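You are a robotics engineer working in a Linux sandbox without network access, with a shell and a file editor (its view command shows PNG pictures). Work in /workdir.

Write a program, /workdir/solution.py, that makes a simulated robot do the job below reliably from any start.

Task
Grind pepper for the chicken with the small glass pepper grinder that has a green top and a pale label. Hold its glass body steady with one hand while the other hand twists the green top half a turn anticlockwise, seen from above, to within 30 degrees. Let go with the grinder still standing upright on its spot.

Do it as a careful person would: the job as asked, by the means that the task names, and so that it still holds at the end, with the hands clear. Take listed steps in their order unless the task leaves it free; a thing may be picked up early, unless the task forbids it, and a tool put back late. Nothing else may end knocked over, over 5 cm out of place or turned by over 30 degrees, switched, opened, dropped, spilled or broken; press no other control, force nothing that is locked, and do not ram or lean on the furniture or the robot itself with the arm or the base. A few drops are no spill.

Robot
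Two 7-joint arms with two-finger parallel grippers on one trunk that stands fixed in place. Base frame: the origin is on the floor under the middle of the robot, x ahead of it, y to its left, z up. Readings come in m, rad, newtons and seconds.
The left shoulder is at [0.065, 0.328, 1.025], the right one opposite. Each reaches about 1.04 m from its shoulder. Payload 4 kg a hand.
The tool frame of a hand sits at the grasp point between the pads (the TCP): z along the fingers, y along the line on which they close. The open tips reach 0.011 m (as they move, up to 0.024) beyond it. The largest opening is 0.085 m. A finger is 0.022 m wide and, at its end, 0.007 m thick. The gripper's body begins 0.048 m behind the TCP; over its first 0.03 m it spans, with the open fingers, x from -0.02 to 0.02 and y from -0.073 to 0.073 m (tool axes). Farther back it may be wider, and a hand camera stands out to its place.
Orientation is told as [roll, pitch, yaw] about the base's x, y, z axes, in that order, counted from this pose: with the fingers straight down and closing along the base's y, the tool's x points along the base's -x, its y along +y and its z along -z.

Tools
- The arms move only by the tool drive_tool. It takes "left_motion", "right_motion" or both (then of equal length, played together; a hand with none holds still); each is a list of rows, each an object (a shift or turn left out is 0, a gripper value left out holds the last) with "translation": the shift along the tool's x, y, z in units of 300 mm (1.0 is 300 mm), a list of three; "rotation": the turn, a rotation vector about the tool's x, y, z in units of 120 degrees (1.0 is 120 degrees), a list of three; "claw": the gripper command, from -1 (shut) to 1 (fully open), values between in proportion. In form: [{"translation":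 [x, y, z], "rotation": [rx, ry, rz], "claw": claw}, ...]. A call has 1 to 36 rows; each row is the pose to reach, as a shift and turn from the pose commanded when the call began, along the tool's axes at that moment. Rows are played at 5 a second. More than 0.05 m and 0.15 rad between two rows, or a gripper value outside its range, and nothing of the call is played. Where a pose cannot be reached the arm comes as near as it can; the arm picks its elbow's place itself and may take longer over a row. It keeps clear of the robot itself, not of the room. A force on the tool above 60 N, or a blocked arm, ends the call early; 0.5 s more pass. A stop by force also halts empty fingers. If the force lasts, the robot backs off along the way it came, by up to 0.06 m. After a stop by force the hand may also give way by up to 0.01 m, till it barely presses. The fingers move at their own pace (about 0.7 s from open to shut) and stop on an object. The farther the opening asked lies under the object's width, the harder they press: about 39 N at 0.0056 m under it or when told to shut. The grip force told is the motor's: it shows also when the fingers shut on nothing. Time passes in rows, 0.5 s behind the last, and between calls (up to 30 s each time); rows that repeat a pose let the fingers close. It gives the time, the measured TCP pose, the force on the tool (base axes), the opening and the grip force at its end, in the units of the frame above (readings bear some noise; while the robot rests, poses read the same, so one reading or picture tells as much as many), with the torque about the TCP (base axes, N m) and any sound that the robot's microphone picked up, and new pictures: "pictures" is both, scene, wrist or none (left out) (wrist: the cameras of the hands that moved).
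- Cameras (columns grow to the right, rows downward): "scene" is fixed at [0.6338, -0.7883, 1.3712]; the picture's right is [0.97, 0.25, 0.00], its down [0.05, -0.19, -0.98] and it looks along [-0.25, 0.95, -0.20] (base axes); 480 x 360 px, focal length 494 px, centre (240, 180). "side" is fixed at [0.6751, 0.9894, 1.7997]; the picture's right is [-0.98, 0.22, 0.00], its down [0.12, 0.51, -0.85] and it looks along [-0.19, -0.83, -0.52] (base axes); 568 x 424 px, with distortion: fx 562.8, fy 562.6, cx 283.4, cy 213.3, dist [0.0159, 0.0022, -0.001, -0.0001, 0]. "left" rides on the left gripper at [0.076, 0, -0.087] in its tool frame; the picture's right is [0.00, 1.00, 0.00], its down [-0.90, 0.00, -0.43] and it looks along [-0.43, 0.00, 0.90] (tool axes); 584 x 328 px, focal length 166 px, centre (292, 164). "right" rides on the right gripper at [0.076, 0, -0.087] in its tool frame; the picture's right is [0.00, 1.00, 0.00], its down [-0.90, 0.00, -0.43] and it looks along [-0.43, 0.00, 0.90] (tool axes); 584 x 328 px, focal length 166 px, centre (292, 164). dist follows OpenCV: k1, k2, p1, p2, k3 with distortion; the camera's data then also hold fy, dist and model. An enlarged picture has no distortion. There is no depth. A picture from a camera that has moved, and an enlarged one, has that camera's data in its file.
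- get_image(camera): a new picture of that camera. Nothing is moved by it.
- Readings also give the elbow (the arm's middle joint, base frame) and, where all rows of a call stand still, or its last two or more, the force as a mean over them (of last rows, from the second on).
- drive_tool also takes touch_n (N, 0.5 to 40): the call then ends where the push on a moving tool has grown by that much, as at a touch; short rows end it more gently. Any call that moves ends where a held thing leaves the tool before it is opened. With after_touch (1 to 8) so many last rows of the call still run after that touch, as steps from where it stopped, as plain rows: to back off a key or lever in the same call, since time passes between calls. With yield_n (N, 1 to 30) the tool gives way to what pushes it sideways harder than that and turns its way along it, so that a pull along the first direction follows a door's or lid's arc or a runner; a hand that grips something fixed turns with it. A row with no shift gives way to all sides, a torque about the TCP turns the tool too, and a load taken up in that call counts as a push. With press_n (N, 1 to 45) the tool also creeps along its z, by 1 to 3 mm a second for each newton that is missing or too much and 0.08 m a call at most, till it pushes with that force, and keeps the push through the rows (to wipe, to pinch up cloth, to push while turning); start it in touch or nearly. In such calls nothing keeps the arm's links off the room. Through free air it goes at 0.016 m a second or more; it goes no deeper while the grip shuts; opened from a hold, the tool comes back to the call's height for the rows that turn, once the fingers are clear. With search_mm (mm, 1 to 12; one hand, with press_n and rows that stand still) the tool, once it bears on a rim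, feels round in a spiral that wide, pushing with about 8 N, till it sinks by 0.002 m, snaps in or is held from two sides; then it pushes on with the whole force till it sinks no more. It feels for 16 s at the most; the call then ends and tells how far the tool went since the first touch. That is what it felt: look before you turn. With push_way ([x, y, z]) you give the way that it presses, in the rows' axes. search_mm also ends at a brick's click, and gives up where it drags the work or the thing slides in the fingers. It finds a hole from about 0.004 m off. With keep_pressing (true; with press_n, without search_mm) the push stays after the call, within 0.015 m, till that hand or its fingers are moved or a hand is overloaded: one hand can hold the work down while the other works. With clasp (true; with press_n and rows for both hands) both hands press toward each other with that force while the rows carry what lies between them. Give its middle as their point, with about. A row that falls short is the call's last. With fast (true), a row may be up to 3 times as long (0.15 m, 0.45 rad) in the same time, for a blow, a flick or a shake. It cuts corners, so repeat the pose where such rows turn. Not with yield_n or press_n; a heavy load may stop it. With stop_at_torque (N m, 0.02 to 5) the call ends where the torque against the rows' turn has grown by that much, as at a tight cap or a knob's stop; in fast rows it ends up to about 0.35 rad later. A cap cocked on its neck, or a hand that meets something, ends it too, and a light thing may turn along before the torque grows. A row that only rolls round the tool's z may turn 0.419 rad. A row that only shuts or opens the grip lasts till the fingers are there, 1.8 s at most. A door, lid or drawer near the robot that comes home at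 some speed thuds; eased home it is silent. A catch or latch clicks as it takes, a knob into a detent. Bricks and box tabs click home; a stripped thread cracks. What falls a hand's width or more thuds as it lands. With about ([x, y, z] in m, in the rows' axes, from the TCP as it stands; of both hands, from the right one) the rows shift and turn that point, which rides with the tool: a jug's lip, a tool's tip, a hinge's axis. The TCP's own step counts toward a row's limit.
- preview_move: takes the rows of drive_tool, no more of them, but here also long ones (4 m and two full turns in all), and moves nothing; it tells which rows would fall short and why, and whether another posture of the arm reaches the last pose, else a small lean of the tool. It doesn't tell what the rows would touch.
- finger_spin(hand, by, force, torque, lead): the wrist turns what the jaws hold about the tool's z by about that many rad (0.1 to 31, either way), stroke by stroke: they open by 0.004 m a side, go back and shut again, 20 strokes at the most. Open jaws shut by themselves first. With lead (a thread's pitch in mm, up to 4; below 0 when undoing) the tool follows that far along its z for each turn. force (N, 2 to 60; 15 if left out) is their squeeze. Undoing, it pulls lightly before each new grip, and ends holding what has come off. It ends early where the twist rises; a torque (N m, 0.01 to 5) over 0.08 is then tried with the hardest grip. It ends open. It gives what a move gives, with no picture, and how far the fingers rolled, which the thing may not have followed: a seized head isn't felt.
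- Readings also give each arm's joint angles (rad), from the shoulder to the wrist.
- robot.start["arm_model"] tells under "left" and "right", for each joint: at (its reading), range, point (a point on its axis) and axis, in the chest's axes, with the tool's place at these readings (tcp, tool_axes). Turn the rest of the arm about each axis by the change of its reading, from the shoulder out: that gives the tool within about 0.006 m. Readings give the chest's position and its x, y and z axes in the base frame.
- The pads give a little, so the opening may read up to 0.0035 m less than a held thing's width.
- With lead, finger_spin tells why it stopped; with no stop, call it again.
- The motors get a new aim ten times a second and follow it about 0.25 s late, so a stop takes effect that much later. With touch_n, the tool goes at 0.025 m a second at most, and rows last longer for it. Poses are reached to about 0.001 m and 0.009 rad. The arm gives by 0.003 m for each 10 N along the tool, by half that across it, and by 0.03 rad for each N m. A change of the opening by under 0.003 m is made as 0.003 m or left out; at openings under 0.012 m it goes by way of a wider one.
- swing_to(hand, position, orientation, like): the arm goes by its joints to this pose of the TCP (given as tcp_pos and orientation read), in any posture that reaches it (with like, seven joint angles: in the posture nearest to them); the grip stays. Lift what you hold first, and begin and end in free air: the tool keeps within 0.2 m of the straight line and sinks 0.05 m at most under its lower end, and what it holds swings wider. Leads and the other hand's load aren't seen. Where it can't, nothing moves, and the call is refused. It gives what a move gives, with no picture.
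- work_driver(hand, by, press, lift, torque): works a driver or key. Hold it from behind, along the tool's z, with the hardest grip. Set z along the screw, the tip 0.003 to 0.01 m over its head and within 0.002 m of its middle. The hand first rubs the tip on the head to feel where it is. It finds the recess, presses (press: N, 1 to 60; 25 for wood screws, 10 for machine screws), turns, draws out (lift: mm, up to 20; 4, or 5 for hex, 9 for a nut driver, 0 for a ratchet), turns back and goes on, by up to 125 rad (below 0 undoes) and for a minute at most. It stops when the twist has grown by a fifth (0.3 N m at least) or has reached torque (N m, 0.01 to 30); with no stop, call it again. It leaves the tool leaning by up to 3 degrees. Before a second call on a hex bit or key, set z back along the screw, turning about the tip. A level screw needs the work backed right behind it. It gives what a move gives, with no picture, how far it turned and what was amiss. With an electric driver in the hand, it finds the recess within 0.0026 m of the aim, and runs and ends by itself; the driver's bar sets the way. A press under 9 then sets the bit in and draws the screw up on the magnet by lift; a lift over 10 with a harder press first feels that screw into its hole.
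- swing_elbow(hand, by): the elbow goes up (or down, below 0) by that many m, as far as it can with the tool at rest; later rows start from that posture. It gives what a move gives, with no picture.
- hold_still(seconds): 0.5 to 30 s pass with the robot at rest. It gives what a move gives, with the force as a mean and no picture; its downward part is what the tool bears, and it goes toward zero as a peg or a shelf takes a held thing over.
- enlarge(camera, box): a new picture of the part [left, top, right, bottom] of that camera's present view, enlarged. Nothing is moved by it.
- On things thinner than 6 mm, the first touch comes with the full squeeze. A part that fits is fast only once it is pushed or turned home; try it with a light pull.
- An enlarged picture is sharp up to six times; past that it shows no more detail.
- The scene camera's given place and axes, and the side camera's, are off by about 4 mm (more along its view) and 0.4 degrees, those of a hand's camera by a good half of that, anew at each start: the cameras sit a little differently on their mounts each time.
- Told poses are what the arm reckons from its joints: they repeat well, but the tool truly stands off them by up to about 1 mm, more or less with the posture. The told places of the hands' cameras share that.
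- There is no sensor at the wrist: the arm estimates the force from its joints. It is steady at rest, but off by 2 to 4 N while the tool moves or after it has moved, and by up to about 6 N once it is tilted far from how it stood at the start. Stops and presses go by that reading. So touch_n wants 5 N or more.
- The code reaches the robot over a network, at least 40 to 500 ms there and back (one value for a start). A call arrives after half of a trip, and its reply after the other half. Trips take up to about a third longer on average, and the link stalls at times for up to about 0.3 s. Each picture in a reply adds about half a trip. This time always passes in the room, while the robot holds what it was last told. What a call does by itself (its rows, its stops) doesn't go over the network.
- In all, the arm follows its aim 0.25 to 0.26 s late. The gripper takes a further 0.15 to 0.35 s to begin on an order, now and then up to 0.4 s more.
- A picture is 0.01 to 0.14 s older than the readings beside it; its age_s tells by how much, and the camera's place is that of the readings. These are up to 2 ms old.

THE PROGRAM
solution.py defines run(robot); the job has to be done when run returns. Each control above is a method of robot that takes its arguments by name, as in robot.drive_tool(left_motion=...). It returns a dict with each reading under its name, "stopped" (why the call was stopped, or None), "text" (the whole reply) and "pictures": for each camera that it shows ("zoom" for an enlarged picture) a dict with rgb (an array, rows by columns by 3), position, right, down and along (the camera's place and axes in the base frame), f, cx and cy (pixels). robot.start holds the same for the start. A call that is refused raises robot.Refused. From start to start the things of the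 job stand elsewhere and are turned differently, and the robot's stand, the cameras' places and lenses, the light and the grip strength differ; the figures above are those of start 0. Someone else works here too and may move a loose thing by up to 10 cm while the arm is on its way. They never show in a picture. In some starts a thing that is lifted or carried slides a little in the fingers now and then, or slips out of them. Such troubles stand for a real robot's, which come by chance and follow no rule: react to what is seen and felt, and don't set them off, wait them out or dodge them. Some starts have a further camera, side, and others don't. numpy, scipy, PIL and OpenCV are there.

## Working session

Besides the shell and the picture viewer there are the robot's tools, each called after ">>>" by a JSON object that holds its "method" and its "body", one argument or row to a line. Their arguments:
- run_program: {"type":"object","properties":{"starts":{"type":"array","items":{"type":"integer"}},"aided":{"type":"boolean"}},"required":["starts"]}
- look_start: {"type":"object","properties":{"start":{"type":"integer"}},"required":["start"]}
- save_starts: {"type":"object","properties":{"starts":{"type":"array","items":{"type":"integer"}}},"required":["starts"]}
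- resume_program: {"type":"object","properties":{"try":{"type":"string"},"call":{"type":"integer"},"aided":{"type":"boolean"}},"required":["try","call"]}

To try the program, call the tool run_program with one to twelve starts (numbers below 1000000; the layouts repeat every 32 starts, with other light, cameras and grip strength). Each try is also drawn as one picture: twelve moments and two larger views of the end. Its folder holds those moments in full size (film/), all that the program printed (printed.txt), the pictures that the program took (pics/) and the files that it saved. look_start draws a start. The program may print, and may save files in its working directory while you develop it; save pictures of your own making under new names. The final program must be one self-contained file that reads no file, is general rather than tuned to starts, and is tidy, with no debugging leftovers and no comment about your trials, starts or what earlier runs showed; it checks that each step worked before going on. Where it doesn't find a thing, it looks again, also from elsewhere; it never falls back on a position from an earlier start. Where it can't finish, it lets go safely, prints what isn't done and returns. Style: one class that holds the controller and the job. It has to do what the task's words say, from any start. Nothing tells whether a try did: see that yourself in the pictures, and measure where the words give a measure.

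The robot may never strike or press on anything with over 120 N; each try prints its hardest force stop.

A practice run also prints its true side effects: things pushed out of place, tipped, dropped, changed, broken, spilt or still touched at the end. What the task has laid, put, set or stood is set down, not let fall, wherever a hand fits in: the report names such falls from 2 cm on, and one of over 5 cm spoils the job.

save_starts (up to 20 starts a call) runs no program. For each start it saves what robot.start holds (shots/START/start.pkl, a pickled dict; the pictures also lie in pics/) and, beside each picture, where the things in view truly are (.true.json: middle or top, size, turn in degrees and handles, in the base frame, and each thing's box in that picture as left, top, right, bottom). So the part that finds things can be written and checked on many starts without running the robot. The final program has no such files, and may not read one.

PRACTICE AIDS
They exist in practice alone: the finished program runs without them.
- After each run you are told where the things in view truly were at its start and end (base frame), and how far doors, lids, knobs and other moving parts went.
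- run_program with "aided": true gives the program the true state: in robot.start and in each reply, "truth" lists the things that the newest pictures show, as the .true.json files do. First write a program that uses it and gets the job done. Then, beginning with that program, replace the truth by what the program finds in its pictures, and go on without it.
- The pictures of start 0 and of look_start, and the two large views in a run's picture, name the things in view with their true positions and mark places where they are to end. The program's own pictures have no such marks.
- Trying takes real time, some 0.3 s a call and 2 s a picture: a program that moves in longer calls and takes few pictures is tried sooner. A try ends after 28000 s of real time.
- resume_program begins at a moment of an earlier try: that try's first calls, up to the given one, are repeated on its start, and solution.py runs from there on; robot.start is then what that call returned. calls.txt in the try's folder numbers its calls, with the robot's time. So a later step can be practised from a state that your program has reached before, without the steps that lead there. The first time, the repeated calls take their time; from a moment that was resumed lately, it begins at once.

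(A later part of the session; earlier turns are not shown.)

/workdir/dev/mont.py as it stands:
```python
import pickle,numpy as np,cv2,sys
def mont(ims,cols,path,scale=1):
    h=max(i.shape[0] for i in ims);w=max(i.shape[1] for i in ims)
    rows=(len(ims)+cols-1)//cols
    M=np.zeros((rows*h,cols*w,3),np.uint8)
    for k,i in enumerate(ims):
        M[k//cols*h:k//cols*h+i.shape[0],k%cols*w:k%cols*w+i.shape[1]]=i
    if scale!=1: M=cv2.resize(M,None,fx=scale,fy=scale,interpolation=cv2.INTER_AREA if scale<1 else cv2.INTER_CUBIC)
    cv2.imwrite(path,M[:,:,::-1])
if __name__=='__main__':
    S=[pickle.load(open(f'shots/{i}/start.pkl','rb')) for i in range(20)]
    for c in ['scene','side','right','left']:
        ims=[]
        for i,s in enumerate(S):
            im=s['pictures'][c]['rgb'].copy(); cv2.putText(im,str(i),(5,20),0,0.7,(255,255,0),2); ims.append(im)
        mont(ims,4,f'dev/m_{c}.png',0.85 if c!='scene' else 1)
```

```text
truly, at the start (base frame, m): pepper grinder middle [0.738, -0.101, 0.985], turned 91.0 degrees; grinder head middle [0.738, -0.101, 1.061], turned to -0.0 degrees (shut 0.0, open 360.0); chicken breast middle [0.596, 0.286, 0.935]; chicken breast middle [0.592, 0.417, 0.929]; baking sheet middle [0.669, 0.276, 0.932], turned -72.0 degrees; chicken breast middle [0.705, 0.355, 0.935]; chicken breast middle [0.656, 0.143, 0.938]; brown dish middle [0.664, 0.564, 0.928], turned -90.0 degrees; chicken breast middle [0.751, 0.201, 0.936]
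truly, at the end (base frame, m): pepper grinder middle [0.735, -0.099, 0.985], turned 91.0 degrees; grinder head middle [0.735, -0.099, 1.061], turned to 178.8 degrees (shut 0.0, open 360.0); cutting board middle [0.756, -0.07, 0.919], turned -90.0 degrees; chicken breast middle [0.656, 0.143, 0.938]; oil dish middle [1.0, -0.12, 0.929], turned -90.0 degrees; chicken breast middle [0.751, 0.201, 0.936]; mixing drawer middle [0.815, -0.022, 0.743], slid to 0.0 (shut 0.0, open 0.42); basting brush middle [1.05, -0.205, 0.92], turned 6.0 degrees; baking sheet middle [0.669, 0.277, 0.932], turned -73.0 degrees; chicken breast middle [0.596, 0.286, 0.935]; paper towel roll middle [1.007, 0.148, 1.088], turned -60.0 degrees; cooling rack middle [1.005, -0.54, 0.923], turned -90.0 degrees
truly, parts that move: grinder head turns from 0 (shut) to 360 (open) degrees: -0 at the start, -0 to 178.8 on the way, 178.8 at the end; hot water knob turns from 0 (shut) to 90 (open) degrees: 0 at the start, 0 to 0 on the way, 0 at the end; mixing drawer slides from 0 (shut) to 420 (open) mm: 0 at the start, 0 to 0 on the way, 0 at the end
, 1.8, 0.2] T [-0.14, -0.14, -0.1] w 0.0515 38.9 q [0.496, 0.806, 0.403, 1.297, -1.77, 0.983, 1.909] el [0.3311, 0.19, 1.3141]
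    right [0.7343, -0.1046, 0.9904] F [-2.0, 0.4, -2.7] T [0.08, 0.05, -0.03] w 0.0605 38.7 q [-0.216, 1.138, -0.199, 1.114, -1.401, 1.384, 2.234] el [0.4311, -0.4169, 1.202]
stroke stop None t 72.5
    left [0.7323, -0.0981, 1.0652] F [-0.1, 3.7, -0.2] T [-0.35, -0.09, -0.49] w 0.0515 38.9 q [1.183, 0.803, 0.878, 1.546, -2.728, 0.215, 2.14] el [0.183, 0.049, 1.3128]
    right [0.7346, -0.1044, 0.9903] F [-1.1, 1.3, -3.2] T [0.29, 0.31, -0.1] w 0.0605 38.2 q [-0.216, 1.141, -0.201, 1.108, -1.401, 1.388, 2.229] el [0.4319, -0.4179, 1.201]
    err left [-0.4 -0.7  0. ] [-0.003  0.001 -0.003]
grip stop None t 74.1
    left [0.7315, -0.0986, 1.0652] F [-1.0, 2.4, 0.1] T [-0.13, 0.21, -0.44] w 0.068 0.1 q [1.185, 0.803, 0.881, 1.548, -2.73, 0.215, 2.138] el [0.182, 0.049, 1.3131]
    right [0.7347, -0.1039, 0.9904] F [0.0, 2.3, -2.7] T [-0.1, 0.23, -0.15] w 0.0605 38.1 q [-0.215, 1.138, -0.197, 1.112, -1.4, 1.382, 2.225] el [0.431, -0.4171, 1.2028]
    truth [0.735, -0.099, 0.985] 91.0 0 [0.735, -0.099, 1.061] 178.8
twist out stop None t 75.9
    left [0.6265, -0.0598, 1.1058] F [-0.3, 1.2, -0.1] T [-0.28, 0.13, -0.35] w 0.068 0.0 q [1.543, 0.646, 1.18, 1.868, -2.679, 0.257, 2.101] el [0.077, 0.073, 1.3571]
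    right [0.7347, -0.1039, 0.9904] F [0.3, 2.2, -2.7] T [-0.03, 0.22, -0.14] w 0.0605 38.4 q [-0.215, 1.138, -0.199, 1.112, -1.401, 1.382, 2.225] el [0.431, -0.4171, 1.2028]
    truth [0.735, -0.099, 0.985] 91.0 0 [0.735, -0.099, 1.061] 178.8
    err left [-0.2 -1.  -0.4] [-0.003  0.001  0.002]
grip stop None t 77.8
    left [0.6268, -0.0597, 1.1058] F [-0.4, 1.2, -0.1] T [-0.28, 0.13, -0.34] w 0.068 0.0 q [1.543, 0.646, 1.18, 1.866, -2.679, 0.255, 2.101] el [0.077, 0.072, 1.3568]
    right [0.7347, -0.1039, 0.9905] F [0.4, 2.5, -3.1] T [-0.07, 0.22, -0.14] w 0.0853 0.0 q [-0.215, 1.136, -0.199, 1.112, -1.401, 1.382, 2.225] el [0.431, -0.4171, 1.2028]
hold out stop None t 79.5
    left [0.6269, -0.0594, 1.1057] F [-0.5, 1.2, -0.2] T [-0.21, 0.15, -0.35] w 0.068 0.0 q [1.541, 0.646, 1.18, 1.868, -2.679, 0.257, 2.101] el [0.077, 0.072, 1.3568]
    right [0.7118, -0.2153, 1.0043] F [0.3, 1.9, -3.7] T [0.09, 0.15, -0.06] w 0.0853 0.1 q [-0.377, 1.112, -0.154, 1.107, -1.325, 1.553, 2.208] el [0.4079, -0.4741, 1.212]
    truth [0.735, -0.099, 0.985] 91.0 0 [0.735, -0.099, 1.061] 178.8
    err right [-0.1 -0.  -0.3] [ 0.     0.    -0.002]

start 11: the program ran to its end; ended at 78 s after 27 calls; force stops 0; side effects: none; picture: runs/004_start11/film.png
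truly, at the start (base frame, m): pepper grinder middle [0.583, -0.191, 0.985], turned 179.0 degrees; grinder head middle [0.583, -0.191, 1.061], turned to -0.0 degrees (shut 0.0, open 360.0); chicken breast middle [0.546, 0.286, 0.935]; chicken breast middle [0.542, 0.417, 0.929]; baking sheet middle [0.619, 0.276, 0.932], turned -72.0 degrees; chicken breast middle [0.655, 0.355, 0.935]; chicken breast middle [0.606, 0.143, 0.938]; brown dish middle [0.614, 0.564, 0.928], turned -90.0 degrees; chicken breast middle [0.701, 0.201, 0.936]; hot water knob middle [0.779, 0.452, 1.173], turned to 0.0 degrees (shut 0.0, open 90.0)
truly, at the end (base frame, m): pepper grinder middle [0.579, -0.19, 0.985], turned -180.0 degrees; grinder head middle [0.579, -0.19, 1.061], turned to 179.7 degrees (shut 0.0, open 360.0); cutting board middle [0.705, -0.07, 0.919], turned -90.0 degrees; chicken breast middle [0.606, 0.143, 0.938]; cutlery drawer middle [0.765, -0.58, 0.743], slid to 0.0 (shut 0.0, open 0.42); mixing drawer middle [0.765, -0.022, 0.743], slid to 0.0 (shut 0.0, open 0.42); oil dish middle [0.95, -0.12, 0.929], turned -90.0 degrees; chicken breast middle [0.701, 0.201, 0.936]
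truly, parts that move: grinder head turns from 0 (shut) to 360 (open) degrees: -0 at the start, -0 to 179.7 on the way, 179.7 at the end; hot water knob turns from 0 (shut) to 90 (open) degrees: 0 at the start, 0 to 0 on the way, 0 at the end; mixing drawer slides from 0 (shut) to 420 (open) mm: 0 at the start, 0 to 0 on the way, 0 at the end; cutlery drawer slides from 0 (shut) to 420 (open) mm: 0 at the start, 0 to 0 on the way, 0 at the end
 F [-7.2, 4.2, 4.1] T [-0.08, 0.5, -0.96] w 0.0524 35.9 q [1.314, 1.166, 1.6, 1.71, -2.381, 1.522, 1.59] el [0.1701, -0.0438, 1.184]
    right [0.581, -0.1945, 0.9922] F [10.2, 0.9, 3.4] T [0.32, 0.78, 0.02] w 0.0604 35.5 q [-0.408, 0.918, -0.094, 1.682, -1.349, 1.538, 2.578] el [0.3642, -0.4681, 1.281]
stroke stop None t 69.3
    left [0.5832, -0.1876, 1.0629] F [-3.1, 4.3, 3.8] T [-0.66, 0.55, -0.84] w 0.0516 32.8 q [1.763, 1.194, 1.611, 1.67, -1.824, 0.436, 0.668] el [-0.0029, -0.0592, 1.1729]
    right [0.581, -0.1946, 0.992] F [10.5, 3.0, 2.1] T [0.63, 0.51, -0.17] w 0.0604 35.7 q [-0.41, 0.923, -0.098, 1.681, -1.349, 1.541, 2.59] el [0.3651, -0.4693, 1.279]
    err left [ 1. -0.  1.] [-0.009  0.002  0.002]
grip stop None t 72.5
    left [0.581, -0.1871, 1.0627] F [6.8, 4.6, 1.4] T [-0.18, 0.5, -0.78] w 0.0684 0.0 q [1.77, 1.199, 1.614, 1.679, -1.834, 0.431, 0.674] el [-0.0059, -0.059, 1.1721]
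    right [0.5788, -0.1945, 0.9916] F [2.9, -1.2, 3.0] T [0.3, -0.03, -0.07] w 0.0604 36.1 q [-0.412, 0.92, -0.098, 1.688, -1.347, 1.539, 2.608] el [0.364, -0.4688, 1.2807]
    truth [0.579, -0.189, 0.986] -180.0 2 [0.58, -0.187, 1.062] 179.7
twist out stop None t 74.9
    left [0.4827, -0.1474, 1.1004] F [5.7, 4.9, 1.2] T [0.0, 0.32, -0.86] w 0.0684 0.1 q [1.932, 1.456, 2.119, 1.887, -1.74, 0.908, 0.464] el [-0.0741, -0.0669, 1.0683]
    right [0.5786, -0.1945, 0.9916] F [2.9, -1.2, 3.0] T [0.32, 0.01, -0.01] w 0.0604 35.7 q [-0.412, 0.918, -0.098, 1.688, -1.346, 1.539, 2.606] el [0.364, -0.4688, 1.2807]
    truth [0.579, -0.189, 0.986] -180.0 2 [0.58, -0.187, 1.062] 179.7
    err left [ 6.5  1.6 -2.5] [ 0.012 -0.004  0.009]
grip stop None t 76.5
    left [0.483, -0.1475, 1.1004] F [5.7, 4.9, 1.2] T [0.01, 0.33, -0.86] w 0.0684 0.1 q [1.932, 1.454, 2.119, 1.885, -1.74, 0.908, 0.464] el [-0.0741, -0.0669, 1.0683]
    right [0.5784, -0.1945, 0.9909] F [2.9, -1.0, -0.3] T [0.15, 0.24, 0.32] w 0.0852 0.0 q [-0.408, 0.915, -0.094, 1.689, -1.344, 1.534, 2.602] el [0.3631, -0.467, 1.2821]
hold out stop None t 78.0
    left [0.4829, -0.1478, 1.1004] F [5.8, 5.3, 1.3] T [-0.02, 0.41, -0.94] w 0.0684 0.0 q [1.932, 1.454, 2.119, 1.885, -1.74, 0.906, 0.464] el [-0.0741, -0.0669, 1.0683]
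    right [0.5616, -0.306, 1.0006] F [3.0, 0.4, 0.3] T [0.01, 0.18, 0.23] w 0.0852 0.1 q [-0.588, 0.942, -0.047, 1.557, -1.194, 1.714, 2.529] el [0.34, -0.523, 1.2729]
    truth [0.579, -0.19, 0.985] -180.0 0 [0.579, -0.19, 1.061] 179.7
    err right [ 0.2 -0.5 -0.6] [ 0.002  0.002 -0.001]

start 12: the program ran to its end; ended at 73 s after 27 calls; force stops 0; side effects: none; picture: runs/004_start12/film.png
truly, at the start (base frame, m): pepper grinder middle [0.661, -0.087, 0.985], turned 40.0 degrees; grinder head middle [0.661, -0.087, 1.061], turned to -0.0 degrees (shut 0.0, open 360.0); chicken breast middle [0.596, 0.286, 0.935]; chicken breast middle [0.592, 0.417, 0.929]; baking sheet middle [0.669, 0.276, 0.932], turned -72.0 degrees; chicken breast middle [0.705, 0.355, 0.935]; chicken breast middle [0.656, 0.143, 0.938]; brown dish middle [0.664, 0.564, 0.928], turned -90.0 degrees; chicken breast middle [0.751, 0.201, 0.936]
truly, at the end (base frame, m): pepper grinder middle [0.665, -0.086, 0.985], turned 36.0 degrees; grinder head middle [0.665, -0.086, 1.061], turned to 130.8 degrees (shut 0.0, open 360.0); cutting board middle [0.755, -0.07, 0.919], turned -90.0 degrees; chicken breast middle [0.656, 0.143, 0.938]; mixing drawer middle [0.815, -0.022, 0.743], slid to 0.0 (shut 0.0, open 0.42); chicken breast middle [0.751, 0.201, 0.936]; oil dish middle [1.0, -0.12, 0.929], turned -90.0 degrees; chicken breast middle [0.596, 0.286, 0.935]; baking sheet middle [0.669, 0.277, 0.932], turned -73.0 degrees; basting brush middle [1.05, -0.205, 0.92], turned 6.0 degrees
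truly, parts that move: grinder head turns from 0 (shut) to 360 (open) degrees: -0 at the start, -0.7 to 130.8 on the way, 130.8 at the end; hot water knob turns from 0 (shut) to 90 (open) degrees: 0 at the start, 0 to 0 on the way, 0 at the end; mixing drawer slides from 0 (shut) to 420 (open) mm: 0 at the start, 0 to 0 on the way, 0 at the end
 F [7.1, 7.1, 1.9] T [0.17, 0.1, -0.06] w 0.0517 38.5 q [0.749, 0.726, 0.714, 1.6, -1.948, 1.119, 2.03] el [0.271, 0.1431, 1.3371]
    right [0.6625, -0.0964, 0.9963] F [-5.3, -3.1, 4.2] T [0.01, -0.79, 0.01] w 0.0604 38.4 q [-0.239, 1.004, -0.195, 1.454, -1.457, 1.37, 2.447] el [0.4032, -0.4191, 1.2519]
stroke stop None t 64.8
    left [0.6622, -0.0907, 1.0623] F [7.5, 8.8, 3.5] T [0.1, -0.21, -0.34] w 0.0517 38.7 q [1.426, 0.796, 1.087, 1.768, -2.78, 0.302, 2.107] el [0.1121, 0.0301, 1.315]
    right [0.6624, -0.0965, 0.9962] F [-4.2, -4.6, 3.5] T [0.11, -0.53, 0.35] w 0.0604 38.5 q [-0.239, 1.005, -0.195, 1.445, -1.452, 1.375, 2.435] el [0.4031, -0.419, 1.2508]
    err left [-0.  -0.7  0.1] [ 0.    -0.008 -0.004]
grip stop None t 67.7
    left [0.6634, -0.0885, 1.0618] F [-1.0, 1.2, 0.7] T [-0.12, 0.22, -0.24] w 0.068 0.1 q [1.415, 0.791, 1.08, 1.772, -2.772, 0.311, 2.098] el [0.115, 0.0319, 1.3171]
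    right [0.6635, -0.0941, 0.9957] F [-0.7, 1.0, 2.8] T [-0.34, -0.18, -0.08] w 0.0604 38.4 q [-0.23, 0.997, -0.19, 1.447, -1.452, 1.36, 2.421] el [0.4019, -0.416, 1.255]
    truth [0.665, -0.088, 0.985] 37.0 0 [0.665, -0.088, 1.061] 112.9
twist out stop None t 69.5
    left [0.5489, -0.0615, 1.1022] F [-0.7, -0.1, -0.2] T [0.08, 0.1, -0.17] w 0.068 0.1 q [1.836, 0.639, 1.375, 2.023, -2.716, 0.232, 2.093] el [0.0029, 0.08, 1.3589]
    right [0.6634, -0.0933, 0.9959] F [0.2, 0.1, 3.0] T [-0.31, -0.28, 0.08] w 0.0604 38.6 q [-0.23, 0.997, -0.19, 1.447, -1.452, 1.36, 2.423] el [0.4021, -0.4158, 1.254]
    truth [0.664, -0.087, 0.985] 37.0 1 [0.664, -0.088, 1.062] 130.8
    err left [ -7.4 -10.   -1. ] [ 0.006  0.014 -0.01 ]
grip stop None t 71.3
    left [0.5492, -0.0616, 1.1022] F [-0.8, -0.3, -0.2] T [0.09, 0.1, -0.15] w 0.068 0.1 q [1.836, 0.639, 1.375, 2.021, -2.716, 0.23, 2.093] el [0.0029, 0.08, 1.3589]
    right [0.6634, -0.0931, 0.9952] F [1.5, 0.1, -0.1] T [-0.23, -0.38, 0.24] w 0.0851 0.1 q [-0.232, 1.004, -0.194, 1.447, -1.456, 1.365, 2.428] el [0.4029, -0.4171, 1.2519]
hold out stop None t 73.0
    left [0.5492, -0.0619, 1.1022] F [-1.2, 0.0, -0.3] T [0.0, 0.05, -0.13] w 0.068 0.0 q [1.836, 0.639, 1.375, 2.021, -2.716, 0.23, 2.093] el [0.0029, 0.08, 1.3589]
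    right [0.6411, -0.2087, 1.002] F [1.1, 1.3, -0.7] T [-0.2, -0.26, 0.12] w 0.0851 0.1 q [-0.417, 0.986, -0.148, 1.436, -1.319, 1.529, 2.405] el [0.3779, -0.4772, 1.2581]
    truth [0.665, -0.086, 0.985] 36.0 0 [0.665, -0.086, 1.061] 130.8
    err right [-0.4 -0.8  0.4] [-0.005  0.003 -0.004]

start 13: the program ran to its end; ended at 81 s after 27 calls; force stops 0; side effects: none; picture: runs/004_start13/film.png
truly, at the start (base frame, m): pepper grinder middle [0.629, -0.049, 0.985], turned -71.0 degrees; grinder head middle [0.629, -0.049, 1.061], turned to -0.0 degrees (shut 0.0, open 360.0); chicken breast middle [0.546, 0.286, 0.935]; chicken breast middle [0.542, 0.417, 0.929]; baking sheet middle [0.619, 0.276, 0.932], turned -72.0 degrees; chicken breast middle [0.655, 0.355, 0.935]; chicken breast middle [0.606, 0.143, 0.938]; brown dish middle [0.614, 0.564, 0.928], turned -90.0 degrees; chicken breast middle [0.701, 0.201, 0.936]; hot water knob middle [0.779, 0.452, 1.173], turned to 0.0 degrees (shut 0.0, open 90.0); carton cap middle [0.662, 0.669, 1.088], turned -90.0 degrees
truly, at the end (base frame, m): pepper grinder middle [0.633, -0.051, 0.985], turned -73.0 degrees; grinder head middle [0.633, -0.051, 1.061], turned to 152.7 degrees (shut 0.0, open 360.0); cutting board middle [0.705, -0.07, 0.919], turned -90.0 degrees; chicken breast middle [0.606, 0.143, 0.938]; chicken breast middle [0.701, 0.201, 0.936]; mixing drawer middle [0.765, -0.022, 0.743], slid to 0.0 (shut 0.0, open 0.42); chicken breast middle [0.546, 0.286, 0.935]; baking sheet middle [0.619, 0.277, 0.932], turned -73.0 degrees; oil dish middle [0.95, -0.12, 0.929], turned -90.0 degrees; basting brush middle [1.0, -0.205, 0.92], turned 6.0 degrees; chicken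 breast middle [0.655, 0.355, 0.935]; paper towel roll middle [0.957, 0.148, 1.088], turned -60.0 degrees
truly, parts that move: grinder head turns from 0 (shut) to 360 (open) degrees: -0 at the start, -0 to 152.9 on the way, 152.7 at the end; hot water knob turns from 0 (shut) to 90 (open) degrees: 0 at the start, 0 to 0 on the way, 0 at the end; mixing drawer slides from 0 (shut) to 420 (open) mm: 0 at the start, 0 to 0 on the way, 0 at the end
52, 1.0647] F [-11.0, -1.0, 6.7] T [0.38, 0.58, -0.21] w 0.0517 41.9 q [0.682, 0.649, 0.688, 1.726, -1.901, 1.182, 2.119] el [0.2641, 0.173, 1.357]
    right [0.6359, -0.0531, 0.9925] F [11.6, 4.1, 2.9] T [0.24, 0.35, 0.17] w 0.06 41.3 q [-0.176, 0.962, -0.206, 1.58, -1.534, 1.307, 2.519] el [0.398, -0.3962, 1.2669]
stroke stop None t 73.2
    left [0.6355, -0.0469, 1.0644] F [-11.7, -1.9, 5.6] T [-0.27, 1.01, -0.44] w 0.0517 41.1 q [1.456, 0.696, 1.103, 1.929, -2.838, 0.38, 2.241] el [0.0999, 0.0589, 1.3441]
    right [0.6366, -0.0532, 0.9922] F [12.9, 4.4, 3.5] T [0.65, 0.16, 0.19] w 0.06 41.5 q [-0.178, 0.969, -0.209, 1.576, -1.536, 1.311, 2.524] el [0.4001, -0.3972, 1.2638]
    err left [ 0.2 -0.5 -1.2] [-0.006  0.006 -0.   ]
grip stop None t 76.2
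    left [0.6327, -0.0473, 1.0643] F [0.3, -1.4, 1.0] T [0.19, 0.45, -0.02] w 0.068 0.0 q [1.47, 0.705, 1.119, 1.939, -2.848, 0.393, 2.238] el [0.097, 0.0553, 1.3418]
    right [0.633, -0.0533, 0.9922] F [4.8, -0.4, 2.3] T [0.58, -0.19, 0.3] w 0.06 41.7 q [-0.18, 0.96, -0.208, 1.588, -1.534, 1.309, 2.545] el [0.398, -0.397, 1.267]
    truth [0.634, -0.05, 0.986] -74.0 2 [0.634, -0.047, 1.062] 152.7
twist out stop None t 77.9
    left [0.5379, -0.0033, 1.1056] F [1.7, -0.2, 2.6] T [0.35, 0.54, -0.34] w 0.068 0.1 q [1.911, 0.616, 1.536, 2.169, -2.658, 0.344, 2.101] el [-0.0121, 0.092, 1.3648]
    right [0.6322, -0.0533, 0.9924] F [3.9, -0.5, 2.7] T [0.54, -0.16, 0.27] w 0.06 41.7 q [-0.18, 0.96, -0.208, 1.588, -1.532, 1.309, 2.541] el [0.3969, -0.3971, 1.2669]
    truth [0.633, -0.049, 0.986] -73.0 2 [0.633, -0.047, 1.062] 152.7
    err left [ 8.6  4.5 -1. ] [ 0.016 -0.006  0.015]
grip stop None t 79.5
    left [0.538, -0.0036, 1.1056] F [1.7, -0.3, 2.6] T [0.35, 0.52, -0.33] w 0.068 0.1 q [1.909, 0.616, 1.536, 2.169, -2.66, 0.344, 2.101] el [-0.0119, 0.0919, 1.364]
    right [0.6322, -0.0531, 0.9913] F [1.8, 2.3, -0.2] T [0.4, -0.16, 0.04] w 0.0851 0.0 q [-0.178, 0.962, -0.208, 1.59, -1.532, 1.309, 2.545] el [0.3983, -0.3972, 1.267]
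hold out stop None t 81.2
    left [0.538, -0.0037, 1.1056] F [1.3, 0.0, 1.3] T [0.24, 0.31, -0.36] w 0.068 0.0 q [1.909, 0.616, 1.536, 2.169, -2.658, 0.344, 2.101] el [-0.0119, 0.0919, 1.364]
    right [0.614, -0.1642, 1.0055] F [2.7, 2.1, 0.3] T [0.38, -0.09, 0.31] w 0.0851 0.0 q [-0.363, 0.929, -0.154, 1.588, -1.377, 1.475, 2.494] el [0.3717, -0.4553, 1.2778]
    truth [0.633, -0.051, 0.985] -73.0 0 [0.633, -0.051, 1.061] 152.7
    err right [-0.5  0.   0.6] [0.001 0.005 0.001]

start 17: the program ran to its end; ended at 80 s after 27 calls; force stops 0; side effects: none; picture: runs/004_start17/film.png
truly, at the start (base frame, m): pepper grinder middle [0.779, -0.237, 0.985], turned 179.0 degrees; grinder head middle [0.779, -0.237, 1.061], turned to -0.0 degrees (shut 0.0, open 360.0); chicken breast middle [0.546, 0.286, 0.935]; chicken breast middle [0.542, 0.417, 0.929]; baking sheet middle [0.619, 0.276, 0.932], turned -72.0 degrees; chicken breast middle [0.655, 0.355, 0.935]; chicken breast middle [0.606, 0.143, 0.938]; brown dish middle [0.614, 0.564, 0.928], turned -90.0 degrees; chicken breast middle [0.701, 0.201, 0.936]; hot water knob middle [0.779, 0.452, 1.173], turned to 0.0 degrees (shut 0.0, open 90.0)
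truly, at the end (base frame, m): pepper grinder middle [0.783, -0.236, 0.985], turned 178.0 degrees; grinder head middle [0.783, -0.236, 1.061], turned to 152.7 degrees (shut 0.0, open 360.0); cutting board middle [0.705, -0.07, 0.919], turned -90.0 degrees; cooling rack middle [0.955, -0.54, 0.923], turned -90.0 degrees; basting brush middle [1.0, -0.205, 0.92], turned 6.0 degrees; oil dish middle [0.95, -0.12, 0.929], turned -90.0 degrees; chicken breast middle [0.606, 0.143, 0.938]; dial middle [1.17, -0.38, 0.962], turned to 0.0 degrees (shut 0.0, open 355.0); mixing drawer middle [0.765, -0.022, 0.743], slid to 0.0 (shut 0.0, open 0.42); kitchen timer middle [1.17, -0.38, 0.931], turned -80.0 degrees; salt shaker middle [1.17, -0.28, 0.958], turned -90.0 degrees; lid middle [1.17, -0.5, 1.006], turned -100.0 degrees; honey jar middle [1.17, -0.5, 0.962], turned -100.0 degrees; chicken breast middle [0.701, 0.201, 0.936]
truly, parts that move: grinder head turns from 0 (shut) to 360 (open) degrees: -0 at the start, -0.6 to 152.7 on the way, 152.7 at the end; hot water knob turns from 0 (shut) to 90 (open) degrees: 0 at the start, 0 to 0 on the way, 0 at the end; mixing drawer slides from 0 (shut) to 420 (open) mm: 0 at the start, 0 to 0 on the way, 0 at the end; dial turns from 0 (shut) to 355 (open) degrees: 0 at the start, 0 to 0 on the way, 0 at the end
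F [1.5, 6.1, 2.5] T [0.19, -0.16, 0.58] w 0.052 26.7 q [0.421, 1.052, -0.168, 0.757, -1.145, 0.574, 1.454] el [0.3951, 0.1861, 1.2341]
    right [0.7812, -0.2451, 0.9931] F [-5.7, -7.4, 3.9] T [-0.06, 0.22, -0.32] w 0.06 26.9 q [-0.363, 1.342, -0.175, 0.6, -1.302, 1.627, 1.943] el [0.4409, -0.4799, 1.122]
stroke stop None t 72.7
    left [0.779, -0.2415, 1.0591] F [-0.5, 3.4, 1.7] T [0.22, 0.11, 0.34] w 0.052 26.3 q [0.719, 0.995, -0.246, 0.888, -1.559, -0.539, 1.597] el [0.329, 0.102, 1.255]
    right [0.7812, -0.2456, 0.993] F [-3.3, -7.7, 4.3] T [0.03, 0.4, -0.05] w 0.06 26.5 q [-0.361, 1.346, -0.173, 0.588, -1.302, 1.632, 1.929] el [0.441, -0.4799, 1.1202]
    err left [-2.1 -1.6 -1.2] [ 0.008  0.002 -0.007]
grip stop None t 75.2
    left [0.7796, -0.2403, 1.0586] F [-3.8, -2.9, 1.1] T [0.17, -0.11, 0.65] w 0.0683 0.0 q [0.717, 0.993, -0.244, 0.894, -1.552, -0.536, 1.588] el [0.329, 0.1028, 1.2561]
    right [0.782, -0.2435, 0.9929] F [-1.1, -4.8, 4.1] T [-0.46, 0.34, -0.18] w 0.06 26.4 q [-0.358, 1.335, -0.168, 0.597, -1.297, 1.621, 1.929] el [0.441, -0.4781, 1.1239]
    truth [0.783, -0.238, 0.986] 178.0 2 [0.783, -0.24, 1.062] 152.7
twist out stop None t 76.8
    left [0.6716, -0.2061, 1.1021] F [-2.5, -2.6, 2.0] T [0.19, 0.0, 0.46] w 0.0683 0.1 q [0.789, 0.71, -0.213, 1.328, -1.398, -0.616, 1.271] el [0.2561, 0.14, 1.345]
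    right [0.782, -0.2433, 0.9929] F [-1.0, -4.8, 4.1] T [-0.45, 0.32, -0.19] w 0.06 27.2 q [-0.358, 1.335, -0.168, 0.597, -1.297, 1.621, 1.929] el [0.441, -0.4781, 1.1239]
    truth [0.783, -0.238, 0.986] 178.0 2 [0.783, -0.24, 1.062] 152.7
    err left [-3.5 -4.7  0.7] [-0.01   0.007 -0.003]
grip stop None t 78.7
    left [0.6719, -0.206, 1.1018] F [-2.3, -2.2, 2.0] T [0.19, 0.08, 0.36] w 0.0683 0.0 q [0.789, 0.71, -0.213, 1.326, -1.4, -0.618, 1.272] el [0.2561, 0.14, 1.345]
    right [0.7825, -0.2424, 0.9916] F [-0.7, -3.3, -0.3] T [-0.01, 0.36, -0.21] w 0.0851 0.1 q [-0.354, 1.349, -0.169, 0.572, -1.297, 1.632, 1.916] el [0.4428, -0.4781, 1.1177]
hold out stop None t 80.3
    left [0.6718, -0.2064, 1.1018] F [-2.2, -2.1, 2.6] T [0.12, 0.23, 0.42] w 0.0683 0.1 q [0.789, 0.71, -0.213, 1.326, -1.4, -0.618, 1.272] el [0.2561, 0.14, 1.345]
    right [0.7595, -0.3578, 0.9997] F [0.6, -2.7, -0.9] T [-0.03, 0.18, 0.01] w 0.0851 0.1 q [-0.503, 1.44, -0.182, 0.337, -1.269, 1.813, 1.794] el [0.4229, -0.536, 1.0811]
    truth [0.783, -0.236, 0.985] 178.0 0 [0.783, -0.236, 1.061] 152.7
    err right [-0.8  0.   0. ] [ 0.004 -0.    -0.003]

start 18: the program ran to its end; ended at 78 s after 27 calls; force stops 0; side effects: none; picture: runs/004_start18/film.png
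truly, at the start (base frame, m): pepper grinder middle [0.803, -0.066, 0.985], turned 171.0 degrees; grinder head middle [0.803, -0.066, 1.061], turned to -0.0 degrees (shut 0.0, open 360.0); chicken breast middle [0.596, 0.336, 0.935]; chicken breast middle [0.592, 0.467, 0.929]; baking sheet middle [0.669, 0.326, 0.932], turned -72.0 degrees; chicken breast middle [0.656, 0.193, 0.938]; chicken breast middle [0.705, 0.405, 0.935]; chicken breast middle [0.751, 0.251, 0.936]
truly, at the end (base frame, m): pepper grinder middle [0.803, -0.067, 0.985], turned 170.0 degrees; grinder head middle [0.803, -0.067, 1.061], turned to 178.3 degrees (shut 0.0, open 360.0); cutting board middle [0.755, -0.02, 0.919], turned -90.0 degrees; oil dish middle [1.0, -0.07, 0.929], turned -90.0 degrees; chicken breast middle [0.656, 0.193, 0.938]; basting brush middle [1.05, -0.155, 0.92], turned 6.0 degrees; chicken breast middle [0.751, 0.251, 0.936]; paper towel roll middle [1.007, 0.198, 1.088], turned -60.0 degrees; cooling rack middle [1.005, -0.49, 0.923], turned -90.0 degrees; baking sheet middle [0.669, 0.327, 0.932], turned -73.0 degrees; paper towel holder middle [1.007, 0.198, 1.089], turned -72.0 degrees; chicken breast middle [0.596, 0.336, 0.935]; sugar bowl lid middle [0.936, 0.32, 0.981], turned 10.0 degrees; salt shaker middle [1.22, -0.23, 0.958], turned -90.0 degrees; steel sugar bowl middle [0.925, 0.332, 0.945], turned 136.0 degrees; sugar spoon middle [0.963, 0.325, 0.958], turned 100.0 degrees
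truly, parts that move: grinder head turns from 0 (shut) to 360 (open) degrees: -0 at the start, -0 to 178.5 on the way, 178.3 at the end
4] F [-12.2, -0.9, 1.1] T [-0.11, 0.56, -0.1] w 0.0515 32.4 q [0.232, 0.948, 0.07, 0.948, -1.415, 0.904, 1.705] el [0.394, 0.2558, 1.2699]
    right [0.8053, -0.0739, 0.9925] F [12.5, -2.2, 2.9] T [0.32, 0.95, 0.29] w 0.0608 32.8 q [-0.133, 1.306, -0.215, 0.693, -1.363, 1.363, 1.96] el [0.4611, -0.389, 1.1372]
stroke stop None t 69.4
    left [0.8076, -0.0643, 1.0602] F [-14.9, 1.2, 2.9] T [-0.56, 0.45, -0.24] w 0.0515 32.1 q [0.881, 0.817, 0.611, 1.375, -2.74, 0.185, 2.307] el [0.2621, 0.096, 1.3101]
    right [0.8058, -0.0739, 0.9925] F [14.8, 0.4, 3.3] T [0.62, 0.7, 0.18] w 0.0608 32.6 q [-0.133, 1.309, -0.216, 0.688, -1.365, 1.365, 1.963] el [0.4619, -0.3891, 1.1349]
    err left [0.2 0.8 0.2] [-0.005  0.     0.001]
grip stop None t 71.9
    left [0.8059, -0.0643, 1.0601] F [-3.9, -0.2, -0.2] T [-0.36, 0.22, 0.23] w 0.0685 0.0 q [0.894, 0.819, 0.628, 1.384, -2.745, 0.194, 2.302] el [0.259, 0.0929, 1.31]
    right [0.8024, -0.0731, 0.9924] F [0.7, -2.8, 3.9] T [0.14, 0.12, -0.17] w 0.0608 32.8 q [-0.133, 1.3, -0.218, 0.705, -1.361, 1.367, 1.988] el [0.4612, -0.389, 1.138]
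    truth [0.804, -0.066, 0.986] 170.0 1 [0.804, -0.064, 1.062] 178.3
twist out stop None t 73.6
    left [0.7081, -0.0245, 1.0985] F [-1.9, 1.4, -1.4] T [-0.29, 0.16, -0.12] w 0.0685 0.1 q [1.183, 0.632, 0.906, 1.733, -2.691, 0.283, 2.241] el [0.163, 0.099, 1.361]
    right [0.8024, -0.0731, 0.9924] F [0.7, -2.8, 4.0] T [0.13, 0.13, -0.15] w 0.0608 32.7 q [-0.133, 1.3, -0.218, 0.705, -1.361, 1.367, 1.988] el [0.4612, -0.389, 1.138]
    truth [0.803, -0.066, 0.986] 170.0 1 [0.804, -0.064, 1.062] 178.3
    err left [ 6.7  2.  -2.5] [ 0.004 -0.002  0.012]
grip stop None t 75.6
    left [0.708, -0.0243, 1.0989] F [-2.1, 1.6, -1.6] T [-0.32, 0.15, -0.13] w 0.0685 0.0 q [1.183, 0.63, 0.906, 1.733, -2.69, 0.281, 2.241] el [0.163, 0.0998, 1.362]
    right [0.8024, -0.0732, 0.9915] F [1.3, -4.1, 0.9] T [0.26, 0.21, 0.24] w 0.0849 0.0 q [-0.133, 1.299, -0.213, 0.705, -1.358, 1.365, 1.979] el [0.4609, -0.389, 1.1391]
hold out stop None t 77.4
    left [0.708, -0.0248, 1.099] F [-1.8, 1.6, -1.6] T [-0.31, 0.17, -0.14] w 0.0685 0.0 q [1.183, 0.63, 0.906, 1.733, -2.69, 0.281, 2.241] el [0.163, 0.0998, 1.362]
    right [0.7859, -0.1837, 0.9985] F [-1.1, -2.6, 0.1] T [0.1, 0.16, 0.0] w 0.0849 0.1 q [-0.291, 1.288, -0.209, 0.703, -1.297, 1.515, 1.972] el [0.4451, -0.4521, 1.144]
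    truth [0.803, -0.067, 0.985] 170.0 0 [0.803, -0.067, 1.061] 178.3
    err right [-0.7 -0.7 -0.9] [-0.002  0.002 -0.001]

start 19: the program ran to its end; ended at 94 s after 31 calls; force stops 0; side effects: none; picture: runs/004_start19/film.png
truly, at the start (base frame, m): pepper grinder middle [0.863, -0.088, 0.985], turned -21.0 degrees; grinder head middle [0.863, -0.088, 1.061], turned to -0.0 degrees (shut 0.0, open 360.0); chicken breast middle [0.596, 0.336, 0.935]; chicken breast middle [0.592, 0.467, 0.929]; baking sheet middle [0.669, 0.326, 0.932], turned -72.0 degrees; chicken breast middle [0.656, 0.193, 0.938]; chicken breast middle [0.705, 0.405, 0.935]; chicken breast middle [0.751, 0.251, 0.936]
truly, at the end (base frame, m): pepper grinder middle [0.86, -0.087, 0.985], turned -20.0 degrees; grinder head middle [0.86, -0.087, 1.061], turned to 187.9 degrees (shut 0.0, open 360.0); cutting board middle [0.755, -0.02, 0.919], turned -90.0 degrees; oil dish middle [1.0, -0.07, 0.929], turned -90.0 degrees; basting brush middle [1.05, -0.155, 0.92], turned 6.0 degrees; chicken breast middle [0.656, 0.193, 0.938]; chicken breast middle [0.751, 0.251, 0.936]; paper towel roll middle [1.007, 0.198, 1.088], turned -60.0 degrees; mixing drawer middle [0.815, 0.028, 0.743], slid to 0.0 (shut 0.0, open 0.42); cooling rack middle [1.005, -0.49, 0.923], turned -90.0 degrees; paper towel holder middle [1.007, 0.198, 1.089], turned -72.0 degrees; salt shaker middle [1.22, -0.23, 0.958], turned -90.0 degrees; sugar bowl lid middle [0.936, 0.32, 0.981], turned 10.0 degrees; baking sheet middle [0.669, 0.327, 0.932], turned -73.0 degrees; dial middle [1.22, -0.33, 0.962], turned to 0.0 degrees (shut 0.0, open 355.0); cutlery drawer middle [0.815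, -0.53, 0.743], slid to 0.0 (shut 0.0, open 0.42)
truly, parts that move: grinder head turns from 0 (shut) to 360 (open) degrees: -0 at the start, -0 to 187.9 on the way, 187.9 at the end; mixing drawer slides from 0 (shut) to 420 (open) mm: 0 at the start, 0 to 0 on the way, 0 at the end; dial turns from 0 (shut) to 355 (open) degrees: 0 at the start, 0 to 0 on the way, 0 at the end; cutlery drawer slides from 0 (shut) to 420 (open) mm: 0 at the start, 0 to 0 on the way, 0 at the end
 [-5.6, -0.3, 0.6] T [-0.14, 0.2, -0.09] w 0.0524 26.7 q [0.264, 1.134, 0.192, 0.539, -1.386, 0.96, 1.443] el [0.43, 0.2359, 1.2019]
    right [0.8619, -0.0893, 0.9923] F [8.7, 0.8, -1.2] T [1.06, 0.15, 0.25] w 0.0607 26.3 q [-0.122, 1.365, -0.206, 0.541, -1.389, 1.26, 1.878] el [0.468, -0.3859, 1.1119]
stroke stop None t 85.3
    left [0.8628, -0.0832, 1.0658] F [-3.9, -1.0, 0.7] T [-0.31, -0.02, 0.23] w 0.052 26.6 q [0.583, 0.878, 0.255, 1.107, -2.039, 0.148, 1.88] el [0.3339, 0.1559, 1.292]
    right [0.8614, -0.0888, 0.9924] F [7.9, 1.5, -1.5] T [1.01, -0.01, 0.38] w 0.0607 26.4 q [-0.122, 1.367, -0.208, 0.539, -1.389, 1.264, 1.883] el [0.468, -0.3858, 1.1109]
    err left [-0.   0.8  0.4] [-0.003  0.001  0.001]
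grip stop None t 87.6
    left [0.8632, -0.0828, 1.0657] F [1.6, -0.6, -0.1] T [-0.31, -0.01, 0.27] w 0.0676 0.1 q [0.585, 0.88, 0.258, 1.107, -2.04, 0.148, 1.88] el [0.3338, 0.1552, 1.2919]
    right [0.8605, -0.0887, 0.9923] F [3.3, 0.0, -0.9] T [1.01, -0.26, 0.38] w 0.0607 26.1 q [-0.124, 1.361, -0.209, 0.553, -1.391, 1.26, 1.902] el [0.4672, -0.386, 1.1139]
    truth [0.861, -0.086, 0.986] -20.0 2 [0.862, -0.084, 1.062] 187.9
twist out stop None t 89.7
    left [0.7657, -0.0296, 1.1049] F [1.2, -0.8, -0.7] T [-0.27, -0.14, 0.36] w 0.0676 0.1 q [0.813, 0.63, 0.567, 1.552, -2.358, 0.333, 2.128] el [0.237, 0.1522, 1.3628]
    right [0.86, -0.0884, 0.9923] F [2.5, 0.2, -0.4] T [0.94, -0.25, 0.35] w 0.0607 27.1 q [-0.124, 1.361, -0.209, 0.553, -1.389, 1.262, 1.901] el [0.4672, -0.386, 1.1139]
    truth [0.861, -0.086, 0.986] -20.0 2 [0.862, -0.084, 1.062] 187.9
    err left [ 2.4  1.4 -1.6] [ 0.003 -0.005  0.009]
grip stop None t 91.9
    left [0.7658, -0.0297, 1.1049] F [1.2, -0.8, -0.7] T [-0.27, -0.13, 0.36] w 0.0676 0.0 q [0.813, 0.63, 0.565, 1.552, -2.356, 0.333, 2.128] el [0.237, 0.1522, 1.3628]
    right [0.86, -0.0883, 0.9914] F [1.1, 0.6, -3.4] T [0.93, -0.3, 0.23] w 0.0852 0.0 q [-0.122, 1.36, -0.206, 0.553, -1.388, 1.262, 1.89] el [0.4672, -0.386, 1.1139]
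hold out stop None t 93.8
    left [0.7658, -0.03, 1.1049] F [1.0, -1.0, -0.7] T [-0.27, -0.19, 0.42] w 0.0676 0.0 q [0.813, 0.63, 0.567, 1.552, -2.356, 0.333, 2.128] el [0.237, 0.1522, 1.3628]
    right [0.8255, -0.1983, 1.0043] F [0.9, 2.3, -3.9] T [0.97, -0.19, 0.26] w 0.0852 0.1 q [-0.304, 1.278, -0.22, 0.716, -1.346, 1.389, 1.974] el [0.442, -0.4559, 1.1479]
    truth [0.86, -0.087, 0.985] -20.0 0 [0.86, -0.087, 1.061] 187.9
    err right [-0.4 -0.5 -0.5] [ 0.002 -0.004 -0.002]
```

```bash
cd /workdir; for s in 12 13; do echo == $s; awk '/INJECT/||/^back/||/^stroke/||/truth/||/err left/' runs/004_start$s/printed.txt | tail -n +9 | cut -c1-100; done; grep -h TEXT runs/004_*/printed.txt | sort | uniq -c | cut -c1-250; grep -h "^plan" runs/004_*/printed.txt; grep -h -A2 "^back" runs/004_start12/printed.txt | cut -c1-90
```

```text
== 12
    truth [0.661, -0.087, 0.985] 40.0 0 [0.661, -0.087, 1.061] -0.0
    truth [0.664, -0.087, 0.985] 37.0 0 [0.664, -0.087, 1.061] -0.0
INJECT [-0.0018 -0.003  -0.0008]
    truth [0.664, -0.087, 0.985] 37.0 0 [0.664, -0.087, 1.061] 0.0
    err left [-0.  -0.5  0. ] [ 0.    -0.001 -0.001]
    truth [0.664, -0.087, 0.985] 37.0 0 [0.664, -0.087, 1.061] -0.7
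stroke stop None t 36.6
    err left [1.9 2.8 1.8] [-0.001 -0.009  0.   ]
    truth [0.664, -0.087, 0.985] 37.0 0 [0.664, -0.087, 1.061] 43.9
back stop None t 41.5
    truth [0.665, -0.088, 0.985] 37.0 0 [0.665, -0.088, 1.061] 35.3
    err left [-3.7 -3.2 -2.1] [-0.003  0.005 -0.004]
stroke stop None t 46.1
    err left [ 0.4 -0.2  0.2] [-0.002 -0.009 -0.008]
back stop None t 50.7
    err left [-4.7 -3.8 -2. ] [0.005 0.014 0.011]
stroke stop None t 55.6
    err left [-0.7 -0.6  0.3] [-0.    -0.    -0.011]
back stop None t 60.3
    err left [-4.1 -6.1 -2.4] [0.008 0.005 0.011]
stroke stop None t 64.8
    err left [-0.  -0.7  0.1] [ 0.    -0.008 -0.004]
    truth [0.665, -0.088, 0.985] 37.0 0 [0.665, -0.088, 1.061] 112.9
    truth [0.664, -0.087, 0.985] 37.0 1 [0.664, -0.088, 1.062] 130.8
    err left [ -7.4 -10.   -1. ] [ 0.006  0.014 -0.01 ]
    truth [0.665, -0.086, 0.985] 36.0 0 [0.665, -0.086, 1.061] 130.8
== 13
    truth [0.629, -0.049, 0.985] -71.0 0 [0.629, -0.049, 1.061] -0.0
    truth [0.633, -0.049, 0.985] -73.0 0 [0.633, -0.049, 1.061] 0.0
INJECT [0.0023 0.0026 0.0026]
    truth [0.633, -0.049, 0.985] -73.0 0 [0.633, -0.049, 1.061] 0.0
    err left [-0.3 -0.   0.6] [-0.004 -0.002  0.002]
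    truth [0.634, -0.05, 0.985] -74.0 0 [0.634, -0.049, 1.061] 0.4
stroke stop None t 43.3
    err left [-1.9 -1.3  1.4] [-0.006  0.002 -0.006]
    truth [0.633, -0.049, 0.985] -73.0 0 [0.633, -0.048, 1.061] 44.9
back stop None t 48.3
    truth [0.633, -0.049, 0.985] -73.0 1 [0.633, -0.048, 1.061] 42.6
    err left [ 4.2  2.7 -1.7] [ 0.012 -0.003  0.01 ]
stroke stop None t 53.3
    err left [-1.1 -1.1 -0.6] [-0.003  0.005 -0.001]
back stop None t 58.8
    err left [ 6.9  0.9 -0.6] [ 0.006 -0.008  0.005]
stroke stop None t 63.4
    err left [ 1.9 -0.6  0.8] [-0.005  0.001 -0.006]
back stop None t 68.6
    err left [ 6.   3.7 -2.5] [0.006 0.003 0.017]
stroke stop None t 73.2
    err left [ 0.2 -0.5 -1.2] [-0.006  0.006 -0.   ]
    truth [0.634, -0.05, 0.986] -74.0 2 [0.634, -0.047, 1.062] 152.7
    truth [0.633, -0.049, 0.986] -73.0 2 [0.633, -0.047, 1.062] 152.7
    err left [ 8.6  4.5 -1. ] [ 0.016 -0.006  0.015]
    truth [0.633, -0.051, 0.985] -73.0 0 [0.633, -0.051, 1.061] 152.7
plan [ 80. -65. -20.] 4
plan [ 80. -65. -20.] 4
plan [ 80. -65. -20.] 4
plan [ 80. -65. -20.] 4
plan [ 80. -65. -20.] 4
plan [ 80. -65. -20.] 4
plan [ 72. -64. -28.] 5
plan [ 80. -65. -20.] 4
plan [ 80. -65. -20.] 4
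plan [ 70. -65. -35.] 6
plan [ 80. -65. -20.] 4
plan [ 80. -65. -20.] 4
back stop None t 41.5
    left [0.6585, -0.0932, 1.0601] F [1.5, 3.8, 1.5] T [-0.1, 0.21, -0.09] w 0.0684 3.2 q 
    right [0.6636, -0.0946, 0.9957] F [-1.9, -0.7, 2.0] T [0.13, -0.36, -0.11] w 0.0604 38
--
back stop None t 50.7
    left [0.6575, -0.0938, 1.0602] F [2.3, 6.4, -0.9] T [-0.33, 0.1, -0.16] w 0.0688 3.5 q
    right [0.6638, -0.0961, 0.9957] F [-2.6, -2.3, 3.6] T [-0.06, -0.36, -0.11] w 0.0604 3
--
back stop None t 60.3
    left [0.6581, -0.0961, 1.0598] F [2.1, 4.0, -0.1] T [-0.13, 0.13, -0.09] w 0.0688 3.1 
    right [0.6636, -0.0959, 0.996] F [-2.0, -3.7, 3.2] T [0.02, -0.55, 0.0] w 0.0604 39.2 
```

```bash
cd /workdir; cat > dev/show2.py <<'E'
import pickle,sys,cv2,glob,numpy as np
from mont import mont
ims=[]
for s in (1,3,5,6,8,12,13,18):
    L=pickle.load(open(f'runs/004_start{s}/log.pkl','rb'))
    for tag,c in (('hold in','right'),('back','right'),('back','left'),('twist in','left')):
        r=[r for t,r in L if t==tag][0]
        im=r['pictures'][c]['rgb']; im=im[40:200,212:372] if c=='right' else im[140:300,212:372]
        ims.append(cv2.resize(im,None,fx=1.5,fy=1.5,interpolation=cv2.INTER_CUBIC))
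mont(ims,8,'dev/log.png')
E
python3 dev/show2.py
```

```text
(no output)
```

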